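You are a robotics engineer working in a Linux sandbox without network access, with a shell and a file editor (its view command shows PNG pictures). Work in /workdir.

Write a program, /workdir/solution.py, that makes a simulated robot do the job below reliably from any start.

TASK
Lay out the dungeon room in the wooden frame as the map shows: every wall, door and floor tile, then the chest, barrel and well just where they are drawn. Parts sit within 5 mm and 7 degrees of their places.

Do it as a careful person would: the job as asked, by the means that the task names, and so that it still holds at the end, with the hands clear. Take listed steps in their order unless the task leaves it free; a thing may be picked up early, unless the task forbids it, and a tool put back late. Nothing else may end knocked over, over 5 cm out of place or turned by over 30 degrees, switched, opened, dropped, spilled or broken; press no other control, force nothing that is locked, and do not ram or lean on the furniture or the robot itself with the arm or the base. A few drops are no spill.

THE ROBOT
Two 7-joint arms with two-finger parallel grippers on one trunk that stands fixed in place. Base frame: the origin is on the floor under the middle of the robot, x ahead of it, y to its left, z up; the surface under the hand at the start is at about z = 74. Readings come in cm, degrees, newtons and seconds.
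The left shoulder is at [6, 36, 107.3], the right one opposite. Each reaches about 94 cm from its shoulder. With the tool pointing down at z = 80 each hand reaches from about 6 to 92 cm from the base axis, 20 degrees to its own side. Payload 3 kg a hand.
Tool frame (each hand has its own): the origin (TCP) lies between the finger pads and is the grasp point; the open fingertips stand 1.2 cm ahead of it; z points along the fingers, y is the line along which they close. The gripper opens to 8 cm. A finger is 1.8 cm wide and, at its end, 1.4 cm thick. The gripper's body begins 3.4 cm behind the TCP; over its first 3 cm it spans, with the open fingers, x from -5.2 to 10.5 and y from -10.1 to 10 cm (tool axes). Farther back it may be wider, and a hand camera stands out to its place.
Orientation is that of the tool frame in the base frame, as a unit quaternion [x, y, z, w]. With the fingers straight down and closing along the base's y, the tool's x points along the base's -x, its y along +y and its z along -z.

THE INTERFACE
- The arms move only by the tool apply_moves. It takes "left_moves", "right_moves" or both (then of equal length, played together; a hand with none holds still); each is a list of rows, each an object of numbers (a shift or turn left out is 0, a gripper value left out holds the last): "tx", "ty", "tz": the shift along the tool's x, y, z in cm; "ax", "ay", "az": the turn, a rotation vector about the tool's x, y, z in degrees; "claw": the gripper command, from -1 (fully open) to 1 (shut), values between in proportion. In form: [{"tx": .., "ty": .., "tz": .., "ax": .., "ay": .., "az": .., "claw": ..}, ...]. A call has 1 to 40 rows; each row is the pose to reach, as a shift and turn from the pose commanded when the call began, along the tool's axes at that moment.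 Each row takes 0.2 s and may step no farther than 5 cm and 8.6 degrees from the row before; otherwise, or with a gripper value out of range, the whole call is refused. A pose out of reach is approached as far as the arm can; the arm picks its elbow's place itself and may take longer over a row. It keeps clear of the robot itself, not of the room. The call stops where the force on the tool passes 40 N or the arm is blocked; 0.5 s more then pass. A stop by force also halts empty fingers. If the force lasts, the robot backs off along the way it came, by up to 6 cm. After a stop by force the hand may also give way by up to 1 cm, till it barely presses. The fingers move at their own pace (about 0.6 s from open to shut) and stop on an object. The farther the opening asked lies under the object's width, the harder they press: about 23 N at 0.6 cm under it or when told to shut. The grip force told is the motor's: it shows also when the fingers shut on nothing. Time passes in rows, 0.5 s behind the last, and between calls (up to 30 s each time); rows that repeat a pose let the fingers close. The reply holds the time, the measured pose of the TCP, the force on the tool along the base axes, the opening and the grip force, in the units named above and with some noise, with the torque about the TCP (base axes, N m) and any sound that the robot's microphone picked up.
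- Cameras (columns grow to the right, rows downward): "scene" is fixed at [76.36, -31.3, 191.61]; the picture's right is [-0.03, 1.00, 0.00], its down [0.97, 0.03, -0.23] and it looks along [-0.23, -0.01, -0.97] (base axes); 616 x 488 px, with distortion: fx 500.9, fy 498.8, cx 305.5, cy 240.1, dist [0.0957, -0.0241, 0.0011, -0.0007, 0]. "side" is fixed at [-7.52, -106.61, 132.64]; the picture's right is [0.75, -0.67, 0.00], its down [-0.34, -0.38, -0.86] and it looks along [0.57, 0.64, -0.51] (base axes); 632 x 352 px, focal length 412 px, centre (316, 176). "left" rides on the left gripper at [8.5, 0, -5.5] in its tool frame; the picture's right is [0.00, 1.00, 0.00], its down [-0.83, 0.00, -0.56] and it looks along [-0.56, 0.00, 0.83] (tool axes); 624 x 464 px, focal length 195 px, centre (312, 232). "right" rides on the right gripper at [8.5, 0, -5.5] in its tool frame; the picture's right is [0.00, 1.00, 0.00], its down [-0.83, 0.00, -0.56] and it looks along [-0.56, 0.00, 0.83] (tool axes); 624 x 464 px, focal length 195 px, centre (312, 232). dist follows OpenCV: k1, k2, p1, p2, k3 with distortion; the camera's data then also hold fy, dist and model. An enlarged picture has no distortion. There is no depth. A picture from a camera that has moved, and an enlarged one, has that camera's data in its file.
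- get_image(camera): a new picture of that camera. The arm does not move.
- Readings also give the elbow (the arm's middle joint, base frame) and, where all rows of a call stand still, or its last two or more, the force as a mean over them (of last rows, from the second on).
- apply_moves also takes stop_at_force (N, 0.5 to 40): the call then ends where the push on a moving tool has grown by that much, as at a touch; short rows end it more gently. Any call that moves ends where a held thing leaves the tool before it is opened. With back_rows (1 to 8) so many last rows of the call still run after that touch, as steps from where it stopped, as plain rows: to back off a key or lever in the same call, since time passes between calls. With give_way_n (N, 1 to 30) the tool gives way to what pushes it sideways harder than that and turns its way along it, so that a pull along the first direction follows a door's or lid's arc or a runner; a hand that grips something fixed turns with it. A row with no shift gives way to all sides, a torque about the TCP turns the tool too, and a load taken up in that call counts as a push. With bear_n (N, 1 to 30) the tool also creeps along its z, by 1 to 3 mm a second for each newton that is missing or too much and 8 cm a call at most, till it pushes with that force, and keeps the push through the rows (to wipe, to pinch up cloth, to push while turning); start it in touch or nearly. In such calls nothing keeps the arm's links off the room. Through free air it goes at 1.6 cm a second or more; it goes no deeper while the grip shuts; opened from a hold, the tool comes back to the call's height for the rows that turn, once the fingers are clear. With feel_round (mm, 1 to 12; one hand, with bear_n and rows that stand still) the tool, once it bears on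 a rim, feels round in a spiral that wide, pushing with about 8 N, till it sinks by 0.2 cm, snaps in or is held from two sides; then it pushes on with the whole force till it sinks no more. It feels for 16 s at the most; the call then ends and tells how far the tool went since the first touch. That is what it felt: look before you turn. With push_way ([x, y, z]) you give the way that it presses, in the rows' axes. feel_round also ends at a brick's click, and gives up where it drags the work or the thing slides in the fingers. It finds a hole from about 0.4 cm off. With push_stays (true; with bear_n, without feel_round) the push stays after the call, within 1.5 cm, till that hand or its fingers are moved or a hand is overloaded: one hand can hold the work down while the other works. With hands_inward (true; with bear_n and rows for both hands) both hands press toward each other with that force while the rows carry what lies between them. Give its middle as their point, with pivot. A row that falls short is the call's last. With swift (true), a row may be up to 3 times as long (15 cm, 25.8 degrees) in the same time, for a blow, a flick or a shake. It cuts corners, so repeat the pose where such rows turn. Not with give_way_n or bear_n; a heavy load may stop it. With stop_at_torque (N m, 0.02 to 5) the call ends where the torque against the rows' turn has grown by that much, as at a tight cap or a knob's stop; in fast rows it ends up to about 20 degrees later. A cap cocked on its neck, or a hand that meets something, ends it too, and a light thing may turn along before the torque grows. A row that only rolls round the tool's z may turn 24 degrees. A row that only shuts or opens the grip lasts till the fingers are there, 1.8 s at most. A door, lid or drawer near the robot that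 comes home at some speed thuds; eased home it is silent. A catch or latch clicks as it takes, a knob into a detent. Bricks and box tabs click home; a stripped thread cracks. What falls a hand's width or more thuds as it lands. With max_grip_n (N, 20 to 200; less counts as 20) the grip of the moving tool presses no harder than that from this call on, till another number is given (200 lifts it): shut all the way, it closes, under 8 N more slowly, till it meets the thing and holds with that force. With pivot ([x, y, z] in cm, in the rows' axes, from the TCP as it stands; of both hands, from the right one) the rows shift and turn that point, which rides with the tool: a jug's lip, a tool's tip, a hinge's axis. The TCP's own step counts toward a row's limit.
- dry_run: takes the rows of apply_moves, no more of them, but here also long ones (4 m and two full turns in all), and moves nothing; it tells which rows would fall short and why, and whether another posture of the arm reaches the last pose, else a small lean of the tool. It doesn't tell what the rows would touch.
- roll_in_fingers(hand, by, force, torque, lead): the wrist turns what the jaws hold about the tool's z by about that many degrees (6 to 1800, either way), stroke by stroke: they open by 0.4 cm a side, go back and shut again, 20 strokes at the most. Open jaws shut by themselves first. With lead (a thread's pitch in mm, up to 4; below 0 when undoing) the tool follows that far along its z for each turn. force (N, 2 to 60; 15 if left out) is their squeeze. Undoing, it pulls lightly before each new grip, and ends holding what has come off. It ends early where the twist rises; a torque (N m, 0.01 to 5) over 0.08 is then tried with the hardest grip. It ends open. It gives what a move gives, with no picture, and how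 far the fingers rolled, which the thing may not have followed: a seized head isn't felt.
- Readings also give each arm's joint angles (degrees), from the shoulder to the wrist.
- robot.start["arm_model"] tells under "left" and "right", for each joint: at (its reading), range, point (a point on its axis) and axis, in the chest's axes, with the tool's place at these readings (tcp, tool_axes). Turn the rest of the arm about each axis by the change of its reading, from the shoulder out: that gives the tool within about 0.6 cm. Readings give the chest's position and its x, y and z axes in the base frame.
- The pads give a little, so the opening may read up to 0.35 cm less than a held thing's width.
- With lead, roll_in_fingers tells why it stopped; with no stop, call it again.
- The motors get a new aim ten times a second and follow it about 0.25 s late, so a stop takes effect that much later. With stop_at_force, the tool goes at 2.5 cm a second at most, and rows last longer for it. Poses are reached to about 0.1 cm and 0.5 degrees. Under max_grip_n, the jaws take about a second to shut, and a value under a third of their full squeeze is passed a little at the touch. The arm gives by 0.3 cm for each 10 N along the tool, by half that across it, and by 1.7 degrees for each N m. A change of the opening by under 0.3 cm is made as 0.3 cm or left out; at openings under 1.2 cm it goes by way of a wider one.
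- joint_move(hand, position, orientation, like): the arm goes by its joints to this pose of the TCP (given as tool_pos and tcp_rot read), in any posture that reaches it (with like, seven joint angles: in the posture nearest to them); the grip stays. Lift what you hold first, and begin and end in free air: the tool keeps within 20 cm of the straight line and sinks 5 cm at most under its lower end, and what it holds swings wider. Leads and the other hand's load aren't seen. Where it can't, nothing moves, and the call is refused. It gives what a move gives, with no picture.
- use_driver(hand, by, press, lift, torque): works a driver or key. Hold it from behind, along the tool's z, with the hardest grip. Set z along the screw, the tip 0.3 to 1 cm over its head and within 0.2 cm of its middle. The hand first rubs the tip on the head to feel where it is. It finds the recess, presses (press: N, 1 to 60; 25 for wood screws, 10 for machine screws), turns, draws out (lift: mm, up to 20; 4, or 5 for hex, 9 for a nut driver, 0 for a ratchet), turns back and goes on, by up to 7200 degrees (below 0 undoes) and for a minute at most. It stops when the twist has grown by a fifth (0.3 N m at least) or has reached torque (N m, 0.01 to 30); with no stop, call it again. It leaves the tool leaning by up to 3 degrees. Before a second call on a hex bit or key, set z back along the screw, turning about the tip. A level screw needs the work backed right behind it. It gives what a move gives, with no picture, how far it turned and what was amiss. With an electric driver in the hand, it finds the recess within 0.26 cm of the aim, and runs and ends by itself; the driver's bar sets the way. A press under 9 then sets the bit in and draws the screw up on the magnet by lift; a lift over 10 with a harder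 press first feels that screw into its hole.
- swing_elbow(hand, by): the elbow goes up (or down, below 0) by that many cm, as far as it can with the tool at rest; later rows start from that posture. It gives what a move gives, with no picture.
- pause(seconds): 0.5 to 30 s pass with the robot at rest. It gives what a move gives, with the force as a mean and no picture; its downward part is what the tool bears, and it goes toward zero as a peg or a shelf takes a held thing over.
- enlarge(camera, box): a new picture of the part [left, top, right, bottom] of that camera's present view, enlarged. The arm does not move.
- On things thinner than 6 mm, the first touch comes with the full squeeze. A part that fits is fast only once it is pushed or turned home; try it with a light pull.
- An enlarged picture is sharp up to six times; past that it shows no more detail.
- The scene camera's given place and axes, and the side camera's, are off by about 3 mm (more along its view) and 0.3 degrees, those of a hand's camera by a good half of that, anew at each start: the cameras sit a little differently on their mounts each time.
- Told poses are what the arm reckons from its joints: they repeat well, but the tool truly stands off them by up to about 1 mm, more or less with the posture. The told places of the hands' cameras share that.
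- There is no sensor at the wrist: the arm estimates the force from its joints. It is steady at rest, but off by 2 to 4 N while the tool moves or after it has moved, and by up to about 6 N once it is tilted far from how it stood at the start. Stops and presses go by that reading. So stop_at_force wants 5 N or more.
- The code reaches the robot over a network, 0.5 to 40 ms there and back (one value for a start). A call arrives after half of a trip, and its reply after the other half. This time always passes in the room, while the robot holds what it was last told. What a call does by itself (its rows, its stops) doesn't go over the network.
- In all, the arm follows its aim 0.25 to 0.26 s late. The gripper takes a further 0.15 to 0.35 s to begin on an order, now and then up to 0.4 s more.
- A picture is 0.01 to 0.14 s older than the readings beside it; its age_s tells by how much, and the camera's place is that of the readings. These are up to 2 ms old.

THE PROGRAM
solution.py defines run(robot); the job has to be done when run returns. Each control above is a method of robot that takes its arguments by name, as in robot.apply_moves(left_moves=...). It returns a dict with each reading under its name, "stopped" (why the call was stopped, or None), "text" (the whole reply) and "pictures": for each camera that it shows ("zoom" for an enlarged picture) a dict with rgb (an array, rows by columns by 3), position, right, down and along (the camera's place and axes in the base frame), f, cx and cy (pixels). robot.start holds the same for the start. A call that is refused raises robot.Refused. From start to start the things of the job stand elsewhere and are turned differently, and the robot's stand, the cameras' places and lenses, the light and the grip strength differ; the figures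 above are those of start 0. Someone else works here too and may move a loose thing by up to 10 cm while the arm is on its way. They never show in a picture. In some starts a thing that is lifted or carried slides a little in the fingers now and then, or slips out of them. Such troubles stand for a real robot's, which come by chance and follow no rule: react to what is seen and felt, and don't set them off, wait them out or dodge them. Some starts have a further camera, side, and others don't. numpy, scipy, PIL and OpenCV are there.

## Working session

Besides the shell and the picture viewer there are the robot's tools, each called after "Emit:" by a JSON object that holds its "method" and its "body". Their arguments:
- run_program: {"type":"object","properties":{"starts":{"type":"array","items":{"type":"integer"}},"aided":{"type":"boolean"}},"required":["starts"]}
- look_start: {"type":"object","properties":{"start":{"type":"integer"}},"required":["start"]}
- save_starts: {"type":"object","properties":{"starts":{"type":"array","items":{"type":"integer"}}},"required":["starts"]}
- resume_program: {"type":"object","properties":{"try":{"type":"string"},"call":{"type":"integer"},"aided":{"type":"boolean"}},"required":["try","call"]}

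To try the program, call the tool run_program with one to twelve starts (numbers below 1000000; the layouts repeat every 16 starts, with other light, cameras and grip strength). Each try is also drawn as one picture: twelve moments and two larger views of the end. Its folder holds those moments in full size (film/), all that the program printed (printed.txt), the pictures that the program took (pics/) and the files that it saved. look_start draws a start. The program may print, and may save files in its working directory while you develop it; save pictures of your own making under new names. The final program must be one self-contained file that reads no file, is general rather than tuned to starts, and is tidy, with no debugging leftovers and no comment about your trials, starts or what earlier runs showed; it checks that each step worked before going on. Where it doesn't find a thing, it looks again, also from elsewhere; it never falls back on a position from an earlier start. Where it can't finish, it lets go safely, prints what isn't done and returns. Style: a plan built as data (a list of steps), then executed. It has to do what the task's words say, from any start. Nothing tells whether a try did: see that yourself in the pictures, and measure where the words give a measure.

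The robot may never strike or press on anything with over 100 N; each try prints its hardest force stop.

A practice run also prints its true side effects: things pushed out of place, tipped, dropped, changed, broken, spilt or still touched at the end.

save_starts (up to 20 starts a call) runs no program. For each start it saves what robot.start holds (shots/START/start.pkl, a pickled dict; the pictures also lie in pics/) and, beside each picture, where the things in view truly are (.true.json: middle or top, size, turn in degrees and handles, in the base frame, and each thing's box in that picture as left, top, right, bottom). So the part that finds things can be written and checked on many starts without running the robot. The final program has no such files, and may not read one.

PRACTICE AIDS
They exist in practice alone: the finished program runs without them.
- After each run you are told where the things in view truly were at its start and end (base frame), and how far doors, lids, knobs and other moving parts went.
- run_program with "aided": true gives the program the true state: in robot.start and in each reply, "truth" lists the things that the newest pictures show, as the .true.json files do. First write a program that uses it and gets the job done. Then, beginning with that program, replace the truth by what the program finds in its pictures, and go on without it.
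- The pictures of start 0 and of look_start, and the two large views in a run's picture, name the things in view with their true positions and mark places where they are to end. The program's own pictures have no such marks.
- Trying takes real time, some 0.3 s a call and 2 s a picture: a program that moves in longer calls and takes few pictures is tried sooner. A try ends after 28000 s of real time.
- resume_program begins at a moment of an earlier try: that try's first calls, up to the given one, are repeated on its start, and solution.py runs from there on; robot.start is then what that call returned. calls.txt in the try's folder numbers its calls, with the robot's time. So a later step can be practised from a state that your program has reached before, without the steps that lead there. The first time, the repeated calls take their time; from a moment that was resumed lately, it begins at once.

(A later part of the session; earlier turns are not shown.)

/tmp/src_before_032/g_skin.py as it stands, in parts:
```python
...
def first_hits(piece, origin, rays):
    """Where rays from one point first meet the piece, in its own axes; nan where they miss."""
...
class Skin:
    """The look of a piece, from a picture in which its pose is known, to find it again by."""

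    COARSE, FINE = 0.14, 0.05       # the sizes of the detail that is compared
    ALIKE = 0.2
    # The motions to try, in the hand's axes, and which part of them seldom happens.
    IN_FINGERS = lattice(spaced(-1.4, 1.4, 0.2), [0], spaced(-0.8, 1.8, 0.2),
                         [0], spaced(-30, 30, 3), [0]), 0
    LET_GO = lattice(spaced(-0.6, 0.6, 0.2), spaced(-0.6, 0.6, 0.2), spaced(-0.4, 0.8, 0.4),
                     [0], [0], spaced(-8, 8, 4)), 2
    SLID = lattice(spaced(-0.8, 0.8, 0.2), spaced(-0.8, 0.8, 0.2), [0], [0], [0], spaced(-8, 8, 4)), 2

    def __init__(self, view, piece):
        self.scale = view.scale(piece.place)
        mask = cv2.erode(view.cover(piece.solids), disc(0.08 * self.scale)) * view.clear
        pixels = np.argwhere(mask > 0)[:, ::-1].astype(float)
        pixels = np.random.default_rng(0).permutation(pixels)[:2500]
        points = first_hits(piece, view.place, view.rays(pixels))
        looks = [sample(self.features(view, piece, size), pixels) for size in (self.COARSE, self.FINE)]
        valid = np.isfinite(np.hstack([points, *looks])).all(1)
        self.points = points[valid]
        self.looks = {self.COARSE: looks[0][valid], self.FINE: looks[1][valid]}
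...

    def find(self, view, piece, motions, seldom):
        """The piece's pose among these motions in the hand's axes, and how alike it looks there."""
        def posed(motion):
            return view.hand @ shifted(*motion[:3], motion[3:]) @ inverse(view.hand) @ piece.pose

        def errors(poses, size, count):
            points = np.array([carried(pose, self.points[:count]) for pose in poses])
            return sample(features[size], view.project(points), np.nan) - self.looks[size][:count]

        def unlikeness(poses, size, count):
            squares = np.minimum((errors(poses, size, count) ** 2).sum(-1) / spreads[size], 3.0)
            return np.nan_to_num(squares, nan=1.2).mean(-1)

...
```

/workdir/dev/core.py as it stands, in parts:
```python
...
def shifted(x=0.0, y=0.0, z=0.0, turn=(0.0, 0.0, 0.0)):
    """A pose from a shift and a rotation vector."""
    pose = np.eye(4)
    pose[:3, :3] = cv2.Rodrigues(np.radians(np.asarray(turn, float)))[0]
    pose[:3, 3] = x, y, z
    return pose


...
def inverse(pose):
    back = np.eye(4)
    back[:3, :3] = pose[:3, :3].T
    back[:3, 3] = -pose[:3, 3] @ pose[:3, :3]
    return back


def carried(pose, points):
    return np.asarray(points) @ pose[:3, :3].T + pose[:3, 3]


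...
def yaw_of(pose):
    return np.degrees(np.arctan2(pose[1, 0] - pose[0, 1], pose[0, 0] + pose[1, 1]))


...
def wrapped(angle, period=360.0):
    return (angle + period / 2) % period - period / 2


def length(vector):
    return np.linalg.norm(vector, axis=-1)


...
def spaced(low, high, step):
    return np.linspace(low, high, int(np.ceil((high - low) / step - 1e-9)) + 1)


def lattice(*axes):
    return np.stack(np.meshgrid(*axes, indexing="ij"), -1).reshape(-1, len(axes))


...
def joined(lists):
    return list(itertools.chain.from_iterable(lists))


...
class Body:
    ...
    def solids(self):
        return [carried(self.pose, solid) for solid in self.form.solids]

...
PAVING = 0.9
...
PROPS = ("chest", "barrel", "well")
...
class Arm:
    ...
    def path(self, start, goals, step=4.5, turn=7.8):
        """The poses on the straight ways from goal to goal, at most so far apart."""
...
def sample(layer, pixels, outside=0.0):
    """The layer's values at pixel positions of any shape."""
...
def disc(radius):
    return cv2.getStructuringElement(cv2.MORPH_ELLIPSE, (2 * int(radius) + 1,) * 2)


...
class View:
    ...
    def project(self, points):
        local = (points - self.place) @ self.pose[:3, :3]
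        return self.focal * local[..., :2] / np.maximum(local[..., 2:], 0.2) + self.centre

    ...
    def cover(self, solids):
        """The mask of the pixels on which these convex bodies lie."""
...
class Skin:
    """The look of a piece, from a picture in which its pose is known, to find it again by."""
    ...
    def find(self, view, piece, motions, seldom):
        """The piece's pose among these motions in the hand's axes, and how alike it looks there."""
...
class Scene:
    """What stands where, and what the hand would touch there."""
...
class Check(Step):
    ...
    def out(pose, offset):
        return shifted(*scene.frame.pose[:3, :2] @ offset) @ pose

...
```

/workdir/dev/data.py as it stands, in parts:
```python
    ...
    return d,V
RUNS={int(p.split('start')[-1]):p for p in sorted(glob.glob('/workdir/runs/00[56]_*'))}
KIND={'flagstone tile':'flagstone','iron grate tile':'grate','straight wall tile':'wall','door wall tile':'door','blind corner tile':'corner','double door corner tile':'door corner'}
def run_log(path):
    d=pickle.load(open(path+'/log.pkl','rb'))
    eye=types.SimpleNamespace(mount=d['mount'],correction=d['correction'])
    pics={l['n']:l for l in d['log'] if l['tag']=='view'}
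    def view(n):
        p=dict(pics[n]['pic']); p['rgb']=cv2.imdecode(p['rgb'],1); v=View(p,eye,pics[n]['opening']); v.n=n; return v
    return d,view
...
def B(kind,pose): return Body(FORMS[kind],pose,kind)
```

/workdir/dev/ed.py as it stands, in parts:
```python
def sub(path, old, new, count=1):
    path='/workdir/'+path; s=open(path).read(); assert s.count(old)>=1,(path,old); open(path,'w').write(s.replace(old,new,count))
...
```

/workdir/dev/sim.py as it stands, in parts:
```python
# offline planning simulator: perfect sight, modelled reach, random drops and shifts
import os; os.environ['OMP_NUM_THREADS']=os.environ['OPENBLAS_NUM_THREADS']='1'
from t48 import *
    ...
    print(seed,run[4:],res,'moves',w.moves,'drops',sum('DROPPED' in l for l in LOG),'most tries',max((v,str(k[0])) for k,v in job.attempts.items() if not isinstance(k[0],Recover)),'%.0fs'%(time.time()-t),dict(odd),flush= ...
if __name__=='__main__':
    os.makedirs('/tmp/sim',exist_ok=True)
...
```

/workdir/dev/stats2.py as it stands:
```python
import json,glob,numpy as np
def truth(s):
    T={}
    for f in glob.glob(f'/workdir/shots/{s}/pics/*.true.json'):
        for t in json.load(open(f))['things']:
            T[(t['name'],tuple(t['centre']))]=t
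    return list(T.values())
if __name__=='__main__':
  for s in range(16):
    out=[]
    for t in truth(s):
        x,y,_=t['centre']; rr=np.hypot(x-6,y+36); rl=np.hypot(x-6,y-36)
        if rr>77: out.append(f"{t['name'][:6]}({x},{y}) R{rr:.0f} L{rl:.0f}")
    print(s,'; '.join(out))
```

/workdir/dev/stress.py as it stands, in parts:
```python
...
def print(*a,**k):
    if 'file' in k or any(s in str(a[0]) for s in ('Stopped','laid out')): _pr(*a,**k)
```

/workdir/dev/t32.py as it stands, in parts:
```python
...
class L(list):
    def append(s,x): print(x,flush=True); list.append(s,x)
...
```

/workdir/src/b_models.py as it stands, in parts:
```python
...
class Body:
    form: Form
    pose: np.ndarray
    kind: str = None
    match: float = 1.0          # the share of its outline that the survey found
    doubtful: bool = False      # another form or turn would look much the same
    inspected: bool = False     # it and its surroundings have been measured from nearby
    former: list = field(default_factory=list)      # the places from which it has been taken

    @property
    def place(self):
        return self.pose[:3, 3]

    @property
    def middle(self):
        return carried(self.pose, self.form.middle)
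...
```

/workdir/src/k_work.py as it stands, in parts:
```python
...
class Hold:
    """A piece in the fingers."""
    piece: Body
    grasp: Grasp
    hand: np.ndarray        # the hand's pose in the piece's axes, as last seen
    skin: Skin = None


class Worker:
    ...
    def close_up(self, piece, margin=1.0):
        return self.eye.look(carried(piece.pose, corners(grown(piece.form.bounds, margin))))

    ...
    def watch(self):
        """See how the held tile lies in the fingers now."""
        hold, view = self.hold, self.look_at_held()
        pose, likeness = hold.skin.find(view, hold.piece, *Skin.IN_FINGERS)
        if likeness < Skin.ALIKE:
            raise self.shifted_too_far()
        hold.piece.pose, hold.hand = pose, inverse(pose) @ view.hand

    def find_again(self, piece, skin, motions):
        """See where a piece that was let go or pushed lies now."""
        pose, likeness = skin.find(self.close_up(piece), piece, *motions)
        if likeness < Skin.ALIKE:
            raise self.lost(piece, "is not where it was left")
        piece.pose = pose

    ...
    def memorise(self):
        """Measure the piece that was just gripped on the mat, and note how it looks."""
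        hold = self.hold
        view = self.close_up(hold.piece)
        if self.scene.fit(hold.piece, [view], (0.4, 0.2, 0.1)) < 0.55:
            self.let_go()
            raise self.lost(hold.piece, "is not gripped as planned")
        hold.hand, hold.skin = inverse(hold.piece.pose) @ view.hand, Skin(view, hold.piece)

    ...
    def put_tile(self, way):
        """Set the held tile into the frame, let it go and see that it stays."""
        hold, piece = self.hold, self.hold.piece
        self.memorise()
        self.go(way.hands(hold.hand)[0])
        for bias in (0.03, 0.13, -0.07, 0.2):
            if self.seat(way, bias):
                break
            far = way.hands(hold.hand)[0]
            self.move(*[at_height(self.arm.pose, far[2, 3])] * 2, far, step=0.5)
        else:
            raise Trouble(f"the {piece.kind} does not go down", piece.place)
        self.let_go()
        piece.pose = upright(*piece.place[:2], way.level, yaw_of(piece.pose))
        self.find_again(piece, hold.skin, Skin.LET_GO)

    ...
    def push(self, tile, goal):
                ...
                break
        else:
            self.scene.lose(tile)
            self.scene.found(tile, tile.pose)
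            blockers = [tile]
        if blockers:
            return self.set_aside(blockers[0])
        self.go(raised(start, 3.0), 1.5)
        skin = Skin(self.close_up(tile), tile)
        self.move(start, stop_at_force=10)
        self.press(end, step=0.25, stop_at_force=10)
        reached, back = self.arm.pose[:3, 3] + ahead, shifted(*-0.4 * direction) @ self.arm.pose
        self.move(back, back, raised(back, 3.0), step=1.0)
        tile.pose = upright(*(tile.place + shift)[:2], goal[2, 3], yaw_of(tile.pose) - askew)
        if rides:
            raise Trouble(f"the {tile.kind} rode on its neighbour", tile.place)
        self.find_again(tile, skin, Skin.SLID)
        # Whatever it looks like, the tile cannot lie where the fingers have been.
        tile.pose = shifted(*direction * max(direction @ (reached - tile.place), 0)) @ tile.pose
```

```bash
cd /workdir && cat src/g_paint.py | head -90; cat > dev/t56.py <<'EOF'
import os; os.environ['OMP_NUM_THREADS']=os.environ['OPENBLAS_NUM_THREADS']='1'
from data import *
import time
cv2.setNumThreads(1)
SHOVED=lattice(spaced(-2.4,2.4,0.3),spaced(-2.4,2.4,0.3),[0],[0],[0],spaced(-30,30,5)),2
NONE=np.array([[0,0,0,0,0,0],[.1,.1,0,0,0,1.]]),2
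def paving(s):
    s=copy(s); k=np.abs(s.points[:,2]-PAVING+.1)<.12; s.points=s.points[k]; s.looks={a:b[k] for a,b in s.looks.items()}; return s
def go(path,only=None,verbose=False):
    d,view=run_log(path); skins=[]; out=[]
    for l in d['log']:
        if l['tag']=='skin' and not l['held']: skins.append(l)
        if l['tag']!='revise' or length((l['place']-d['frame'][:3,3])[:2])>14: continue
        if only and l['views'][0] not in only: continue
        laid=[B(*x) for x in l['laid']]; loose=[B(*x) for x in l['loose']]
        views=[view(n) for n in l['views']]
        tall=joined(b.solids[2:] if b.kind not in PROPS else b.solids for b in laid)+joined(b.solids for b in loose)
        for v in views: v.clear=v.clear*(1-cv2.dilate(v.cover(tall),disc(1)))
        for t in laid:
            if t.kind in PROPS: continue
            c=[s for s in skins if length(s['pose'][:3,3]-t.place)<.6 and s['kind']==t.kind and abs(wrapped(yaw_of(s['pose'])-yaw_of(t.pose)))<5]
            if not c: continue
            s=c[-1]
            if 'skin' not in s: s['skin']=paving(Skin(view(s['ref'][0]),B(t.kind,s['ref'][1])))
            sk=s['skin']; res=[]; t0=time.time()
            for v in views:
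                vis=sample(v.clear,v.project(carried(t.pose,sk.points))).mean()
                if vis<.3: continue
                v=copy(v); v.hand=t.pose
                p,like=sk.find(v,t,*SHOVED); p0,l0=sk.find(v,t,*NONE)
                m=inverse(t.pose)@p; res.append((round(like,2),round(l0,2),round(vis,2),round(m[0,3],2),round(m[1,3],2),round(yaw_of(m))))
            out.append((path[-12:],l['views'][0],t.kind,len(sk.points),res))
            if verbose: print(l['views'][0],t.kind,carried(inverse(d['frame']),t.place)[:2].round(1),len(sk.points),[tuple(map(float,r)) for r in res],round(time.time()-t0,1),flush=True)
    return out
if __name__=='__main__':
    go(glob.glob('/workdir/runs/'+sys.argv[1]+'*')[0],eval(sys.argv[2]),True)
EOF
cd dev && python t56.py 033_start104 "[45,87,122]"; python t56.py 033_start100 None
```

```text
# ---------------------------------------------------------------------------- props among the stones

class Colours:
    """Views in which only a prop's colour counts as solid: its warmth, or the well's water."""

    ALIKE = 0.7

    def __init__(self, prop, views, others, place):
        self.prop_form, self.form = prop.form, WATER if prop.form is WELL else prop.form
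        self.others = others
        lookalikes = joined(body.solids for body in others if body.form is MAP)
        if self.form is not WATER:
            lookalikes += joined(body.solids for body in others if body.form in (CHEST, BARREL))
            lookalikes += [carried(body.pose, corners(grown(block, 0.15))) for body in others
                           for block in FRAME.blocks[1:] if body.form is FRAME]
        self.views = [(self.tinted(view, view.scale(place)), view.clear * (1 - view.cover(lookalikes)))
                      for view in views]

    def tinted(self, view, scale):
        red, green, blue = view.logs
        margin = (np.minimum(blue - red - 0.55, 2.5 * (blue - green - 0.14)) if self.form is WATER
                  else red - blue - 0.2)
        twin = copy(view)
        twin.solid = np.clip(0.5 + margin / 0.3, 0, 1)
        for operation, radius in ((cv2.MORPH_OPEN, 0.07), (cv2.MORPH_CLOSE, 0.16)):
            twin.solid = cv2.morphologyEx(twin.solid, operation, disc(radius * scale + 0.5))
        return twin

    def unhidden(self, point):
        """The views, without what stands between them and this point."""
        def hiding(view):
            return [solid for body in self.others for solid in body.solids
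                    if solid[:, 2].max() > point[2] and body.form is not MAP
                    and length((solid.mean(0) - view.place)[:2]) < length((point - view.place)[:2])]

        return [(view, usable * (1 - view.cover(hiding(view)))) for view, usable in self.views]

    def overlap(self, pose, views):
        """How well the prop in this pose and the colour around it cover each other, up to 1."""
        def share(areas):
            both, either = np.sum(areas, axis=0)
            return both / max(either, 1.0 + len(areas) / 2)

        body, areas = Body(self.form, pose), []
        around = carried(pose, corners(grown(self.form.bounds, 0.5)))
        for view, usable in views:
            near = (view.cover([around]) > 0) & (usable > 0)
            inside, shown = view.cover(body.solids)[near] > 0, view.solid[near] > 0.5
            areas.append(np.sum([inside & shown, inside | shown], axis=1) / view.scale(body.place) ** 2)
        glaring = self.form is WATER and len(areas) > 2     # one view of the water may show the lamp
        return max(map(share, itertools.combinations(areas, len(areas) - glaring)))

    def fitted(self, pose, freedom=SLIDING):
        """The overlap and the pose after moving the prop onto its colour."""
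        body = Body(self.form, pose)
        views = self.unhidden(body.middle)
        fit_piece(body, views, (0.8, 0.4, 0.2, 0.15), freedom)
        return self.overlap(body.pose, views), body.pose

    def spots(self, place, table):
        """The points near the place at which most views show the colour."""
        points = lattice(spaced(-20, 20, 0.5) + place[0], spaced(-20, 20, 0.5) + place[1],
                         spaced(1, 9, 0.5) + table)
        votes = sum(sample(blurred(view.solid * usable, 0.6 * view.scale(place)), view.project(points))
                    for view, usable in self.views)
        return points[spread_out(points, np.where(votes > 0.6, votes - points[:, 2] / 50, -np.inf), 2.5, 3)]

    def guesses(self, spot, level):
        """The likeliest poses in which the prop rests on the level with its colour at the spot."""
        def placed(pose):
            shift = (spot - Body(self.form, pose).middle)[:2]
            return shifted(*shift, level - Body(self.prop_form, pose).bottom) @ pose

        poses, views = [], self.unhidden(spot)
        for rest in self.prop_form.rests:
            yaws = range(0, 180, 30) if self.prop_form.period or 1 < tilt_of(rest) < 179 else [0]
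            poses += sorted((placed(upright(yaw=yaw) @ rest) for yaw in yaws),
                            key=lambda pose: self.overlap(pose, views))[-2:]
        return poses
45 flagstone [2.6 2.6] 2117 [(0.5099999904632568, 0.5199999809265137, 1.0, -0.02, -0.11, 0.0), (0.550000011920929, 0.5600000023841858, 1.0, -0.02, -0.09, 0.0), (0.6000000238418579, 0.6100000143051147, 1.0, 0.02, -0.07, 1.0)] 2.7
45 grate [ 2.6 -2.6] 2107 [(0.7799999713897705, 0.7799999713897705, 1.0, 0.02, -0.06, 0.0), (0.6299999952316284, 0.6299999952316284, 1.0, -0.01, -0.03, 0.0), (0.550000011920929, 0.550000011920929, 1.0, 0.01, -0.03, 0.0)] 2.6
45 flagstone [-2.6  2.6] 2117 [(0.5099999904632568, 0.5099999904632568, 1.0, 0.02, 0.03, 0.0), (0.6299999952316284, 0.6200000047683716, 1.0, 0.06, 0.0, 0.0), (0.5099999904632568, 0.5099999904632568, 1.0, -0.03, 0.08, 0.0)] 2.7
45 flagstone [-2.5 -2.4] 1841 [(0.7099999785423279, 0.7099999785423279, 1.0, 0.16, -0.09, 0.0), (0.75, 0.75, 1.0, 0.17, -0.0, 0.0), (0.6499999761581421, 0.6499999761581421, 1.0, 0.21, -0.03, 0.0)] 2.6
87 flagstone [2.6 2.6] 2117 [(0.5400000214576721, 0.15000000596046448, 1.0, 1.89, 0.07, -1.0), (0.5799999833106995, 0.10999999940395355, 1.0, 1.84, 0.02, -2.0), (0.47999998927116394, 0.07999999821186066, 1.0, 1.84, -0.01, -3.0)] 2.2
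87 grate [ 2.6 -2.6] 2107 [(0.4099999964237213, 0.33000001311302185, 1.0, 1.87, 0.17, -3.0), (0.6600000262260437, 0.46000000834465027, 1.0, 1.87, 0.16, -2.0), (0.6899999976158142, 0.4399999976158142, 1.0, 1.87, 0.16, -3.0)] 2.7
87 flagstone [-2.6  2.6] 2117 [(0.5400000214576721, 0.5400000214576721, 1.0, -0.15, 0.11, -2.0), (0.6800000071525574, 0.6800000071525574, 1.0, -0.11, 0.1, -2.0), (0.5299999713897705, 0.5299999713897705, 1.0, -0.09, 0.09, 0.0)] 2.7
87 flagstone [-2.5 -2.4] 1841 [(0.6499999761581421, 0.6499999761581421, 1.0, 0.29, 0.33, -1.0), (0.7699999809265137, 0.7699999809265137, 1.0, 0.24, 0.33, -1.0), (0.6899999976158142, 0.6899999976158142, 1.0, 0.23, 0.29, -1.0)] 2.6
87 wall [ 7.6 -2.6] 1348 [(0.5299999713897705, 0.5299999713897705, 0.949999988079071, -0.34, 0.25, 1.0), (0.6100000143051147, 0.6000000238418579, 0.8999999761581421, -0.37, 0.25, 1.0), (0.6700000166893005, 0.6700000166893005, 0.8399999737739563, -0.34, 0.26, 1.0)] 3.1
87 wall [7.6 2.5] 1342 [(0.6399999856948853, 0.6399999856948853, 0.949999988079071, -0.32, 0.02, 0.0), (0.6399999856948853, 0.6399999856948853, 0.8999999761581421, -0.26, 0.01, 0.0), (0.5799999833106995, 0.5799999833106995, 0.8500000238418579, -0.26, 0.04, 0.0)] 3.0
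87 door [ 2.6 -7.7] 1359 [(0.3199999928474426, 0.30000001192092896, 0.699999988079071, -0.91, -0.75, -29.0), (0.6899999976158142, 0.41999998688697815, 0.8899999856948853, -0.85, -0.85, -29.0), (0.7300000190734863, 0.3700000047683716, 0.8799999952316284, -0.91, -0.8, -30.0)] 2.6
87 wall [-2.5 -7.6] 1372 [(0.36000001430511475, 0.3400000035762787, 0.41999998688697815, -0.06, -1.8, 17.0), (0.4699999988079071, 0.4699999988079071, 0.4399999976158142, -0.1, -0.01, 0.0), (0.6399999856948853, 0.6399999856948853, 0.8899999856948853, -0.15, -0.01, 0.0)] 2.5
122 flagstone [2.6 2.6] 2117 [(0.5299999713897705, 0.14000000059604645, 1.0, 1.86, 0.11, -1.0), (0.5600000023841858, 0.10999999940395355, 1.0, 1.79, 0.06, -2.0), (0.5, 0.07999999821186066, 1.0, 1.8, 0.02, -2.0)] 3.0
122 grate [ 2.6 -2.6] 2107 [(0.41999998688697815, 0.3400000035762787, 1.0, 1.82, 0.16, -3.0), (0.6600000262260437, 0.46000000834465027, 1.0, 1.8, 0.15, -2.0), (0.6899999976158142, 0.44999998807907104, 1.0, 1.84, 0.14, -2.0)] 3.1
122 flagstone [-2.6  2.6] 2117 [(0.5400000214576721, 0.5400000214576721, 1.0, -0.16, 0.11, -2.0), (0.6800000071525574, 0.6800000071525574, 1.0, -0.13, 0.08, -2.0), (0.5299999713897705, 0.5299999713897705, 1.0, -0.09, 0.09, -1.0)] 2.7
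122 flagstone [-2.5 -2.4] 1841 [(0.6499999761581421, 0.6499999761581421, 1.0, 0.3, 0.31, 0.0), (0.7799999713897705, 0.7799999713897705, 1.0, 0.2, 0.32, -1.0), (0.6899999976158142, 0.6899999976158142, 1.0, 0.24, 0.26, -1.0)] 3.8
122 wall [ 7.6 -2.6] 1348 [(0.5199999809265137, 0.5199999809265137, 0.9399999976158142, -0.34, 0.26, 1.0), (0.6000000238418579, 0.6000000238418579, 0.8999999761581421, -0.34, 0.27, 1.0), (0.6700000166893005, 0.6700000166893005, 0.8299999833106995, -0.35, 0.28, 1.0)] 2.6
122 wall [7.6 2.5] 1342 [(0.6299999952316284, 0.6299999952316284, 0.949999988079071, -0.33, 0.0, 1.0), (0.6399999856948853, 0.6399999856948853, 0.8999999761581421, -0.25, -0.0, 1.0), (0.5799999833106995, 0.5699999928474426, 0.8399999737739563, -0.27, 0.03, 1.0)] 3.1
122 door [ 2.6 -7.7] 1359 [(0.3400000035762787, 0.3199999928474426, 0.699999988079071, -0.94, -0.72, -29.0), (0.6800000071525574, 0.4000000059604645, 0.8899999856948853, -0.87, -0.81, -29.0), (0.7300000190734863, 0.3799999952316284, 0.8899999856948853, -0.92, -0.81, -30.0)] 2.3
122 wall [-2.5 -7.6] 1372 [(0.3499999940395355, 0.3499999940395355, 0.4099999964237213, -0.11, -0.03, 0.0), (0.44999998807907104, 0.44999998807907104, 0.4000000059604645, -0.13, 0.03, 1.0), (0.6499999761581421, 0.6499999761581421, 0.8899999856948853, -0.18, -0.03, 0.0)] 2.7
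47 flagstone [2.6 2.6] 2157 [(0.6700000166893005, 0.6700000166893005, 1.0, 0.02, 0.03, 1.0), (0.6600000262260437, 0.6600000262260437, 1.0, -0.05, 0.03, 0.0), (0.6700000166893005, 0.6700000166893005, 1.0, -0.0, 0.06, 0.0)] 3.0
47 grate [ 2.6 -2.5] 2134 [(0.7699999809265137, 0.7699999809265137, 1.0, 0.01, -0.01, 0.0), (0.6899999976158142, 0.6899999976158142, 1.0, 0.0, 0.01, 0.0), (0.5799999833106995, 0.5799999833106995, 1.0, -0.02, -0.0, 0.0)] 2.7
47 flagstone [-2.5  2.6] 2107 [(0.4000000059604645, 0.25999999046325684, 1.0, -2.52, -0.61, -1.0), (0.47999998927116394, 0.47999998927116394, 1.0, -0.03, -0.11, 0.0), (0.4699999988079071, 0.3400000035762787, 1.0, 0.02, -0.25, -1.0)] 2.7
47 flagstone [-2.6 -2.5] 1747 [(0.6000000238418579, 0.6000000238418579, 1.0, 0.1, -0.05, -1.0), (0.6600000262260437, 0.6600000262260437, 1.0, 0.09, -0.0, 0.0), (0.6000000238418579, 0.6000000238418579, 1.0, 0.14, -0.06, 0.0)] 2.4
119 flagstone [2.6 2.6] 2157 [(0.6499999761581421, 0.6499999761581421, 1.0, 0.03, 0.01, 1.0), (0.6700000166893005, 0.6700000166893005, 1.0, -0.0, 0.02, 1.0), (0.6399999856948853, 0.6399999856948853, 1.0, 0.03, -0.0, 1.0)] 2.3
119 grate [ 2.6 -2.5] 2134 [(0.6399999856948853, 0.6399999856948853, 1.0, -0.03, -0.06, 1.0), (0.7300000190734863, 0.7300000190734863, 1.0, -0.01, -0.05, 1.0), (0.7599999904632568, 0.7599999904632568, 1.0, -0.01, -0.06, 0.0)] 2.6
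119 flagstone [-2.5  2.6] 2107 [(0.5199999809265137, 0.5099999904632568, 1.0, -0.08, -0.24, 1.0), (0.5, 0.5, 1.0, -0.11, -0.14, 1.0), (0.4000000059604645, 0.4000000059604645, 1.0, -0.12, -0.19, 1.0)] 2.2
119 flagstone [-2.6 -2.5] 1747 [(0.6499999761581421, 0.6499999761581421, 1.0, 0.13, -0.14, 0.0), (0.6700000166893005, 0.6700000166893005, 1.0, 0.07, -0.09, 1.0), (0.5899999737739563, 0.5899999737739563, 1.0, 0.09, -0.13, 0.0)] 2.2
119 wall [ 7.6 -2.6] 1373 [(0.6299999952316284, 0.6299999952316284, 0.9100000262260437, -0.2, 0.12, 0.0), (0.5099999904632568, 0.5, 0.8199999928474426, -0.2, 0.07, 0.0), (0.7300000190734863, 0.7300000190734863, 0.9700000286102295, -0.14, 0.11, 0.0)] 1.8
119 wall [7.6 2.6] 1357 [(0.6800000071525574, 0.6800000071525574, 0.9200000166893005, 0.06, 0.16, 1.0), (0.5899999737739563, 0.5899999737739563, 0.8199999928474426, 0.08, 0.12, 0.0), (0.75, 0.75, 0.9700000286102295, 0.08, 0.16, 0.0)] 2.1
119 door [ 2.5 -7.5] 1351 [(0.5400000214576721, 0.5400000214576721, 0.8199999928474426, 0.02, 0.2, -1.0), (0.6499999761581421, 0.6499999761581421, 0.9599999785423279, 0.01, 0.21, 0.0), (0.7200000286102295, 0.7200000286102295, 0.9800000190734863, -0.01, 0.22, 0.0)] 2.3
119 wall [-2.5 -7.6] 1344 [(0.6100000143051147, 0.6100000143051147, 0.8500000238418579, -0.02, 0.04, 0.0), (0.7400000095367432, 0.7400000095367432, 0.949999988079071, -0.01, 0.07, 0.0), (0.7699999809265137, 0.7699999809265137, 0.9800000190734863, -0.04, 0.08, 0.0)] 2.2
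119 wall [2.6 7.6] 1374 [(0.7400000095367432, 0.7400000095367432, 0.9800000190734863, 0.06, -0.01, 0.0), (0.5400000214576721, 0.5400000214576721, 0.8899999856948853, 0.01, -0.02, 0.0), (0.5799999833106995, 0.5799999833106995, 0.8399999737739563, 0.04, -0.01, 0.0)] 1.9
119 wall [-2.5  7.6] 1362 [(0.6600000262260437, 0.6600000262260437, 0.9800000190734863, 0.11, 0.04, 0.0), (0.5199999809265137, 0.5199999809265137, 0.8899999856948853, 0.08, 0.02, -1.0), (0.550000011920929, 0.550000011920929, 0.8399999737739563, 0.05, 0.02, 0.0)] 2.5
119 wall [-7.5 -2.6] 79 [] 0.0
119 door [-7.6  2.6] 1343 [(0.6700000166893005, 0.6700000166893005, 0.9200000166893005, -0.16, -0.01, -1.0), (0.7099999785423279, 0.7099999785423279, 0.9800000190734863, -0.19, 0.02, -1.0), (0.5199999809265137, 0.5199999809265137, 0.8700000047683716, -0.19, 0.0, 0.0)] 2.3
119 corner [ 7.5 -7.6] 48 [] 0.0
119 door corner [7.7 7.6] 1035 [(0.6299999952316284, 0.6299999952316284, 0.8999999761581421, 0.04, 0.04, 0.0), (0.47999998927116394, 0.47999998927116394, 0.75, 0.07, -0.02, -1.0), (0.5699999928474426, 0.5699999928474426, 0.8199999928474426, 0.08, 0.02, -1.0)] 2.6
119 corner [-7.6 -7.6] 51 [] 0.0
119 corner [-7.6  7.6] 44 [] 0.0
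143 flagstone [2.6 2.6] 2157 [(0.2199999988079071, 0.07999999821186066, 1.0, 2.52, 0.11, -3.0), (0.17000000178813934, -0.029999999329447746, 1.0, -2.56, 0.16, -3.0), (0.20000000298023224, 0.07000000029802322, 1.0, -2.51, 0.11, -5.0)] 1.9
143 grate [ 2.6 -2.5] 2134 [(0.7699999809265137, 0.7699999809265137, 1.0, -0.02, -0.06, 0.0), (0.75, 0.75, 1.0, -0.03, -0.05, 1.0), (0.6399999856948853, 0.6399999856948853, 1.0, -0.04, -0.07, 1.0)] 1.9
143 flagstone [-2.5  2.6] 2107 [(0.10999999940395355, -0.10000000149011612, 1.0, -1.81, -2.07, 29.0), (0.1899999976158142, 0.1899999976158142, 1.0, -0.13, -0.18, 0.0), (0.11999999731779099, 0.07999999821186066, 1.0, -2.48, -0.58, 4.0)] 2.4
143 flagstone [-2.6 -2.5] 1747 [(0.3400000035762787, 0.10999999940395355, 1.0, 0.06, -1.19, -2.0), (0.4699999988079071, -0.029999999329447746, 1.0, 0.07, 1.34, 1.0), (0.4099999964237213, -0.03999999910593033, 1.0, 0.11, -1.73, 2.0)] 2.1
143 wall [ 7.6 -2.6] 1373 [(0.7300000190734863, 0.7300000190734863, 0.9700000286102295, -0.14, 0.11, 0.0), (0.5, 0.5, 0.8199999928474426, -0.19, 0.09, 0.0), (0.6200000047683716, 0.6200000047683716, 0.9100000262260437, -0.2, 0.13, 0.0)] 2.4
143 wall [7.6 2.6] 1357 [(0.7400000095367432, 0.7400000095367432, 0.9700000286102295, 0.09, 0.16, 0.0), (0.5799999833106995, 0.5799999833106995, 0.8199999928474426, 0.1, 0.11, 1.0), (0.6700000166893005, 0.6700000166893005, 0.9200000166893005, 0.08, 0.18, 1.0)] 2.6
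143 door [ 2.5 -7.5] 1351 [(0.7200000286102295, 0.7200000286102295, 0.9800000190734863, -0.01, 0.22, 0.0), (0.6499999761581421, 0.6499999761581421, 0.9599999785423279, 0.01, 0.21, 0.0), (0.5400000214576721, 0.5400000214576721, 0.8199999928474426, 0.01, 0.22, -1.0)] 2.6
143 wall [-2.5 -7.6] 1344 [(0.7599999904632568, 0.7599999904632568, 0.9800000190734863, -0.03, 0.08, 0.0), (0.7200000286102295, 0.7200000286102295, 0.949999988079071, -0.0, 0.09, 0.0), (0.5899999737739563, 0.5899999737739563, 0.8399999737739563, -0.04, 0.06, 0.0)] 2.4
143 wall [2.6 7.6] 1374 [(0.5899999737739563, 0.5899999737739563, 0.8500000238418579, 0.04, -0.02, 0.0), (0.5600000023841858, 0.5600000023841858, 0.8999999761581421, 0.01, -0.03, 0.0), (0.7300000190734863, 0.7300000190734863, 0.9900000095367432, 0.07, -0.01, 0.0)] 2.1
143 wall [-2.5  7.6] 1362 [(0.5, 0.5, 0.8399999737739563, 0.06, 0.02, 0.0), (0.5600000023841858, 0.5600000023841858, 0.8999999761581421, 0.05, 0.03, 0.0), (0.6499999761581421, 0.6499999761581421, 0.9800000190734863, 0.1, 0.04, 0.0)] 3.1
143 wall [-7.5 -2.6] 79 [] 0.0
143 door [-7.6  2.6] 1343 [(0.5, 0.5, 0.8600000143051147, -0.19, 0.04, -1.0), (0.6600000262260437, 0.6600000262260437, 0.9800000190734863, -0.17, 0.03, 0.0), (0.6700000166893005, 0.6700000166893005, 0.9200000166893005, -0.17, -0.01, -1.0)] 2.0
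143 corner [ 7.5 -7.6] 48 [] 0.0
143 door corner [7.7 7.6] 1035 [(0.5699999928474426, 0.5699999928474426, 0.8199999928474426, 0.09, 0.03, -1.0), (0.47999998927116394, 0.47999998927116394, 0.75, 0.09, -0.0, -1.0), (0.6299999952316284, 0.6299999952316284, 0.8999999761581421, 0.04, 0.05, -1.0)] 2.3
143 corner [-7.6 -7.6] 51 [] 0.0
143 corner [-7.6  7.6] 44 [] 0.0
```

```bash
cd /workdir && cp -r src /tmp/src_before_034 && cat > /tmp/e.py <<'EOF'
import sys; sys.path.insert(0,'dev')
from ed import sub
# skin
sub('src/g_skin.py','''    # The motions to try, in the hand's axes, and which part of them seldom happens.
''','''    # The motions to try, and which part of them seldom happens.
''')
sub('src/g_skin.py','''[0], [0], [0], spaced(-8, 8, 4)), 2

    def __init__''','''[0], [0], [0], spaced(-8, 8, 4)), 2
    SHOVED = lattice(spaced(-2.7, 2.7, 0.3), spaced(-2.7, 2.7, 0.3), [0], [0], [0], spaced(-35, 35, 5)), 2

    def __init__''')
sub('src/g_skin.py','''    def find(self, view, piece, motions, seldom):
        """The piece's pose among these motions in the hand's axes, and how alike it looks there."""
        def posed(motion):
            return view.hand @ shifted(*motion[:3], motion[3:]) @ inverse(view.hand) @ piece.pose
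''','''    def shown(self, view, piece):
        """The part of the skin that is hidden neither by the piece itself nor otherwise in the view."""
        points, part = carried(piece.pose, self.points), copy(self)
        keep = length(first_hits(piece, view.place, points - view.place) - self.points) < 0.2
        keep &= sample(view.clear, view.project(points)) > 0.9
        part.points, part.looks = self.points[keep], {size: looks[keep] for size, looks in self.looks.items()}
        return part

    def find(self, view, piece, axes, motions, seldom):
        """The piece's pose among these motions in these axes, and how alike it looks there."""
        def posed(motion):
            return axes @ shifted(*motion[:3], motion[3:]) @ inverse(axes) @ piece.pose
''')
sub('src/k_work.py','''hold.skin.find(view, hold.piece, *Skin.IN_FINGERS)''','''hold.piece.skin.find(view, hold.piece, view.hand, *Skin.IN_FINGERS)''')
sub('src/k_work.py','''    def find_again(self, piece, skin, motions):
        """See where a piece that was let go or pushed lies now."""
        pose, likeness = skin.find(self.close_up(piece), piece, *motions)
''','''    def find_again(self, piece, motions):
        """See where a piece that was let go or pushed lies now."""
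        view = self.close_up(piece)
        pose, likeness = piece.skin.find(view, piece, view.hand, *motions)
''')
sub('src/k_work.py','''as last seen
    skin: Skin = None
''','''as last seen
''')
sub('src/k_work.py','''hold.hand, hold.skin = inverse''','''hold.hand, hold.piece.skin = inverse''')
sub('src/k_work.py','''self.find_again(piece, hold.skin, Skin.LET_GO)''','''self.find_again(piece, Skin.LET_GO)''')
sub('src/k_work.py','''        skin = Skin(self.close_up(tile), tile)''','''        tile.skin = Skin(self.close_up(tile), tile)''')
sub('src/k_work.py','''self.find_again(tile, skin, Skin.SLID)''','''self.find_again(tile, Skin.SLID)''')
sub('src/b_models.py','''    former: list = field''','''    skin: "Skin" = None         # how it looked when it was last handled
    former: list = field''')
EOF
python /tmp/e.py && cat > dev/t56.py <<'EOF'
import os; os.environ['OMP_NUM_THREADS']=os.environ['OPENBLAS_NUM_THREADS']='1'
from data import *
import time
cv2.setNumThreads(1)
NONE=np.array([[0,0,0,0,0,0],[.1,.1,0,0,0,1.]]),2
def cases(path,only=None):
    d,view=run_log(path); skins=[]
    for l in d['log']:
        if l['tag']=='skin' and not l['held']: skins.append(l)
        if l['tag']!='revise' or length((l['place']-d['frame'][:3,3])[:2])>20: continue
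        if only and l['views'][0] not in only: continue
        sc=Scene(d['frame'],d['board']); sc.laid=[B(*x) for x in l['laid']]; sc.loose=[B(*x) for x in l['loose']]
        for t in sc.laid:
            c=[s for s in skins if length(s['pose'][:3,3]-t.place)<.6 and s['kind']==t.kind and abs(wrapped(yaw_of(s['pose'])-yaw_of(t.pose)))<5]
            if c:
                s=c[-1]
                if 'skin' not in s: s['skin']=Skin(view(s['ref'][0]),B(t.kind,s['ref'][1]))
                t.skin=s['skin']
        yield sc,[view(n) for n in l['views']],l
if __name__=='__main__':
  for sc,views,l in cases(glob.glob('/workdir/runs/'+sys.argv[1]+'*')[0],eval(sys.argv[2])):
    for t in sc.laid:
        if not t.skin: continue
        res=[]
        for v in views:
            tall=[s for b in sc.laid+sc.loose if b is not t for s in b.solids if s[:,2].max()>t.place[2]+PAVING+.5 and length((s.mean(0)-v.place)[:2])<length((t.place-v.place)[:2])+1]
            v=copy(v); v.clear=v.clear*(1-v.cover(tall))
            sk=t.skin.shown(v,t)
            if len(sk.points)<300: res.append(f'n{len(sk.points)}'); continue
            p,like=sk.find(v,t,t.pose,*Skin.SHOVED); m=inverse(t.pose)@p
            res.append(f'n{len(sk.points)} {like:.2f} ({m[0,3]:.2f},{m[1,3]:.2f},{yaw_of(m):.0f})')
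        print(l['views'][0],t.kind,carried(inverse(sc.frame.pose),t.place)[:2].round(1),' | '.join(res),flush=True)
EOF
cd dev && (python t56.py 033_start104 "[87]" > /tmp/a.txt & python t56.py 033_start100 "[119]" > /tmp/b.txt; wait; cat /tmp/a.txt /tmp/b.txt)
```

```text
87 flagstone [2.6 2.6] n2185 0.53 (1.89,0.07,-1) | n2485 0.44 (1.85,0.00,-2) | n2154 0.48 (1.84,-0.01,-3)
87 grate [ 2.6 -2.6] n1993 0.40 (1.92,0.16,-3) | n2142 0.66 (1.86,0.16,-2) | n2150 0.69 (1.87,0.16,-3)
87 flagstone [-2.6  2.6] n2167 0.53 (-0.16,0.11,-2) | n2210 0.67 (-0.12,0.10,-2) | n2112 0.53 (-0.09,0.09,-0)
87 flagstone [-2.5 -2.4] n1750 0.65 (0.30,0.33,-0) | n1876 0.77 (0.23,0.33,-1) | n1895 0.68 (0.23,0.29,-1)
87 wall [ 7.6 -2.6] n1550 0.51 (-0.42,0.24,2) | n1835 0.65 (-0.39,0.26,1) | n1482 0.74 (-0.34,0.26,1)
87 wall [7.6 2.5] n1749 0.56 (-0.32,0.01,-0) | n1885 0.48 (-0.07,0.09,-4) | n1620 0.58 (-0.28,0.03,1)
87 door [ 2.6 -7.7] n1429 0.39 (-0.20,-0.22,-37) | n1409 0.67 (-0.84,-0.85,-30) | n1593 0.64 (-0.94,-0.78,-29)
87 wall [-2.5 -7.6] n708 0.57 (-0.11,-0.01,-0) | n627 0.82 (-0.10,-0.01,0) | n1264 0.72 (-0.14,-0.01,0)
119 flagstone [2.6 2.6] n2193 0.65 (0.03,0.01,1) | n2492 0.49 (-0.00,0.03,2) | n2494 0.50 (0.03,-0.02,0)
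119 grate [ 2.6 -2.5] n2149 0.64 (-0.03,-0.06,1) | n2217 0.72 (-0.01,-0.05,1) | n2493 0.68 (0.00,-0.06,0)
119 flagstone [-2.5  2.6] n2187 0.50 (-0.08,-0.21,1) | n2489 0.35 (-0.10,-0.17,1) | n2144 0.38 (-0.12,-0.19,1)
119 flagstone [-2.6 -2.5] n1757 0.65 (0.13,-0.14,0) | n1826 0.65 (0.06,-0.09,1) | n2460 0.36 (0.10,-0.12,-0)
119 wall [ 7.6 -2.6] n1778 0.65 (-0.19,0.13,-0) | n1914 0.52 (-0.19,0.10,0) | n1835 0.60 (-0.14,0.11,-0)
119 wall [7.6 2.6] n1871 0.72 (0.08,0.16,1) | n2431 0.44 (0.22,0.18,-3) | n2039 0.65 (0.10,0.17,0)
119 door [ 2.5 -7.5] n1899 0.48 (-0.03,0.20,0) | n1925 0.60 (0.02,0.20,-1) | n1804 0.69 (-0.04,0.21,0)
119 wall [-2.5 -7.6] n1887 0.55 (-0.04,0.06,0) | n1932 0.62 (0.02,0.07,-0) | n1770 0.77 (-0.02,0.08,-0)
119 wall [2.6 7.6] n1815 0.64 (0.07,0.00,-0) | n1913 0.37 (-0.01,-0.02,0) | n1896 0.40 (0.05,0.00,-0)
119 wall [-2.5  7.6] n1818 0.59 (0.11,0.03,-0) | n1982 0.39 (0.16,0.02,-2) | n1877 0.33 (1.15,-1.57,14)
119 wall [-7.5 -2.6] n321 0.47 (0.14,-0.90,1) | n403 0.57 (-0.00,-0.15,-1) | n260
119 door [-7.6  2.6] n1869 0.54 (-0.14,-0.01,-1) | n1764 0.59 (-0.21,0.01,-0) | n1819 0.52 (-0.17,0.03,-1)
119 corner [ 7.5 -7.6] n375 0.30 (2.25,-2.71,-5) | n579 0.38 (-0.49,-0.55,-8) | n520 0.49 (0.98,-0.33,-12)
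119 door corner [7.7 7.6] n1925 0.46 (0.04,0.03,-0) | n1953 0.35 (0.07,-0.04,-0) | n1832 0.41 (0.05,0.00,-0)
119 corner [-7.6 -7.6] n372 0.12 (0.91,-1.23,1) | n606 0.28 (0.14,0.04,0) | n609 0.20 (0.52,-2.71,4)
119 corner [-7.6  7.6] n567 0.61 (0.02,0.01,-0) | n603 0.32 (-0.01,0.00,-0) | n441 0.36 (2.79,-2.08,7)
```

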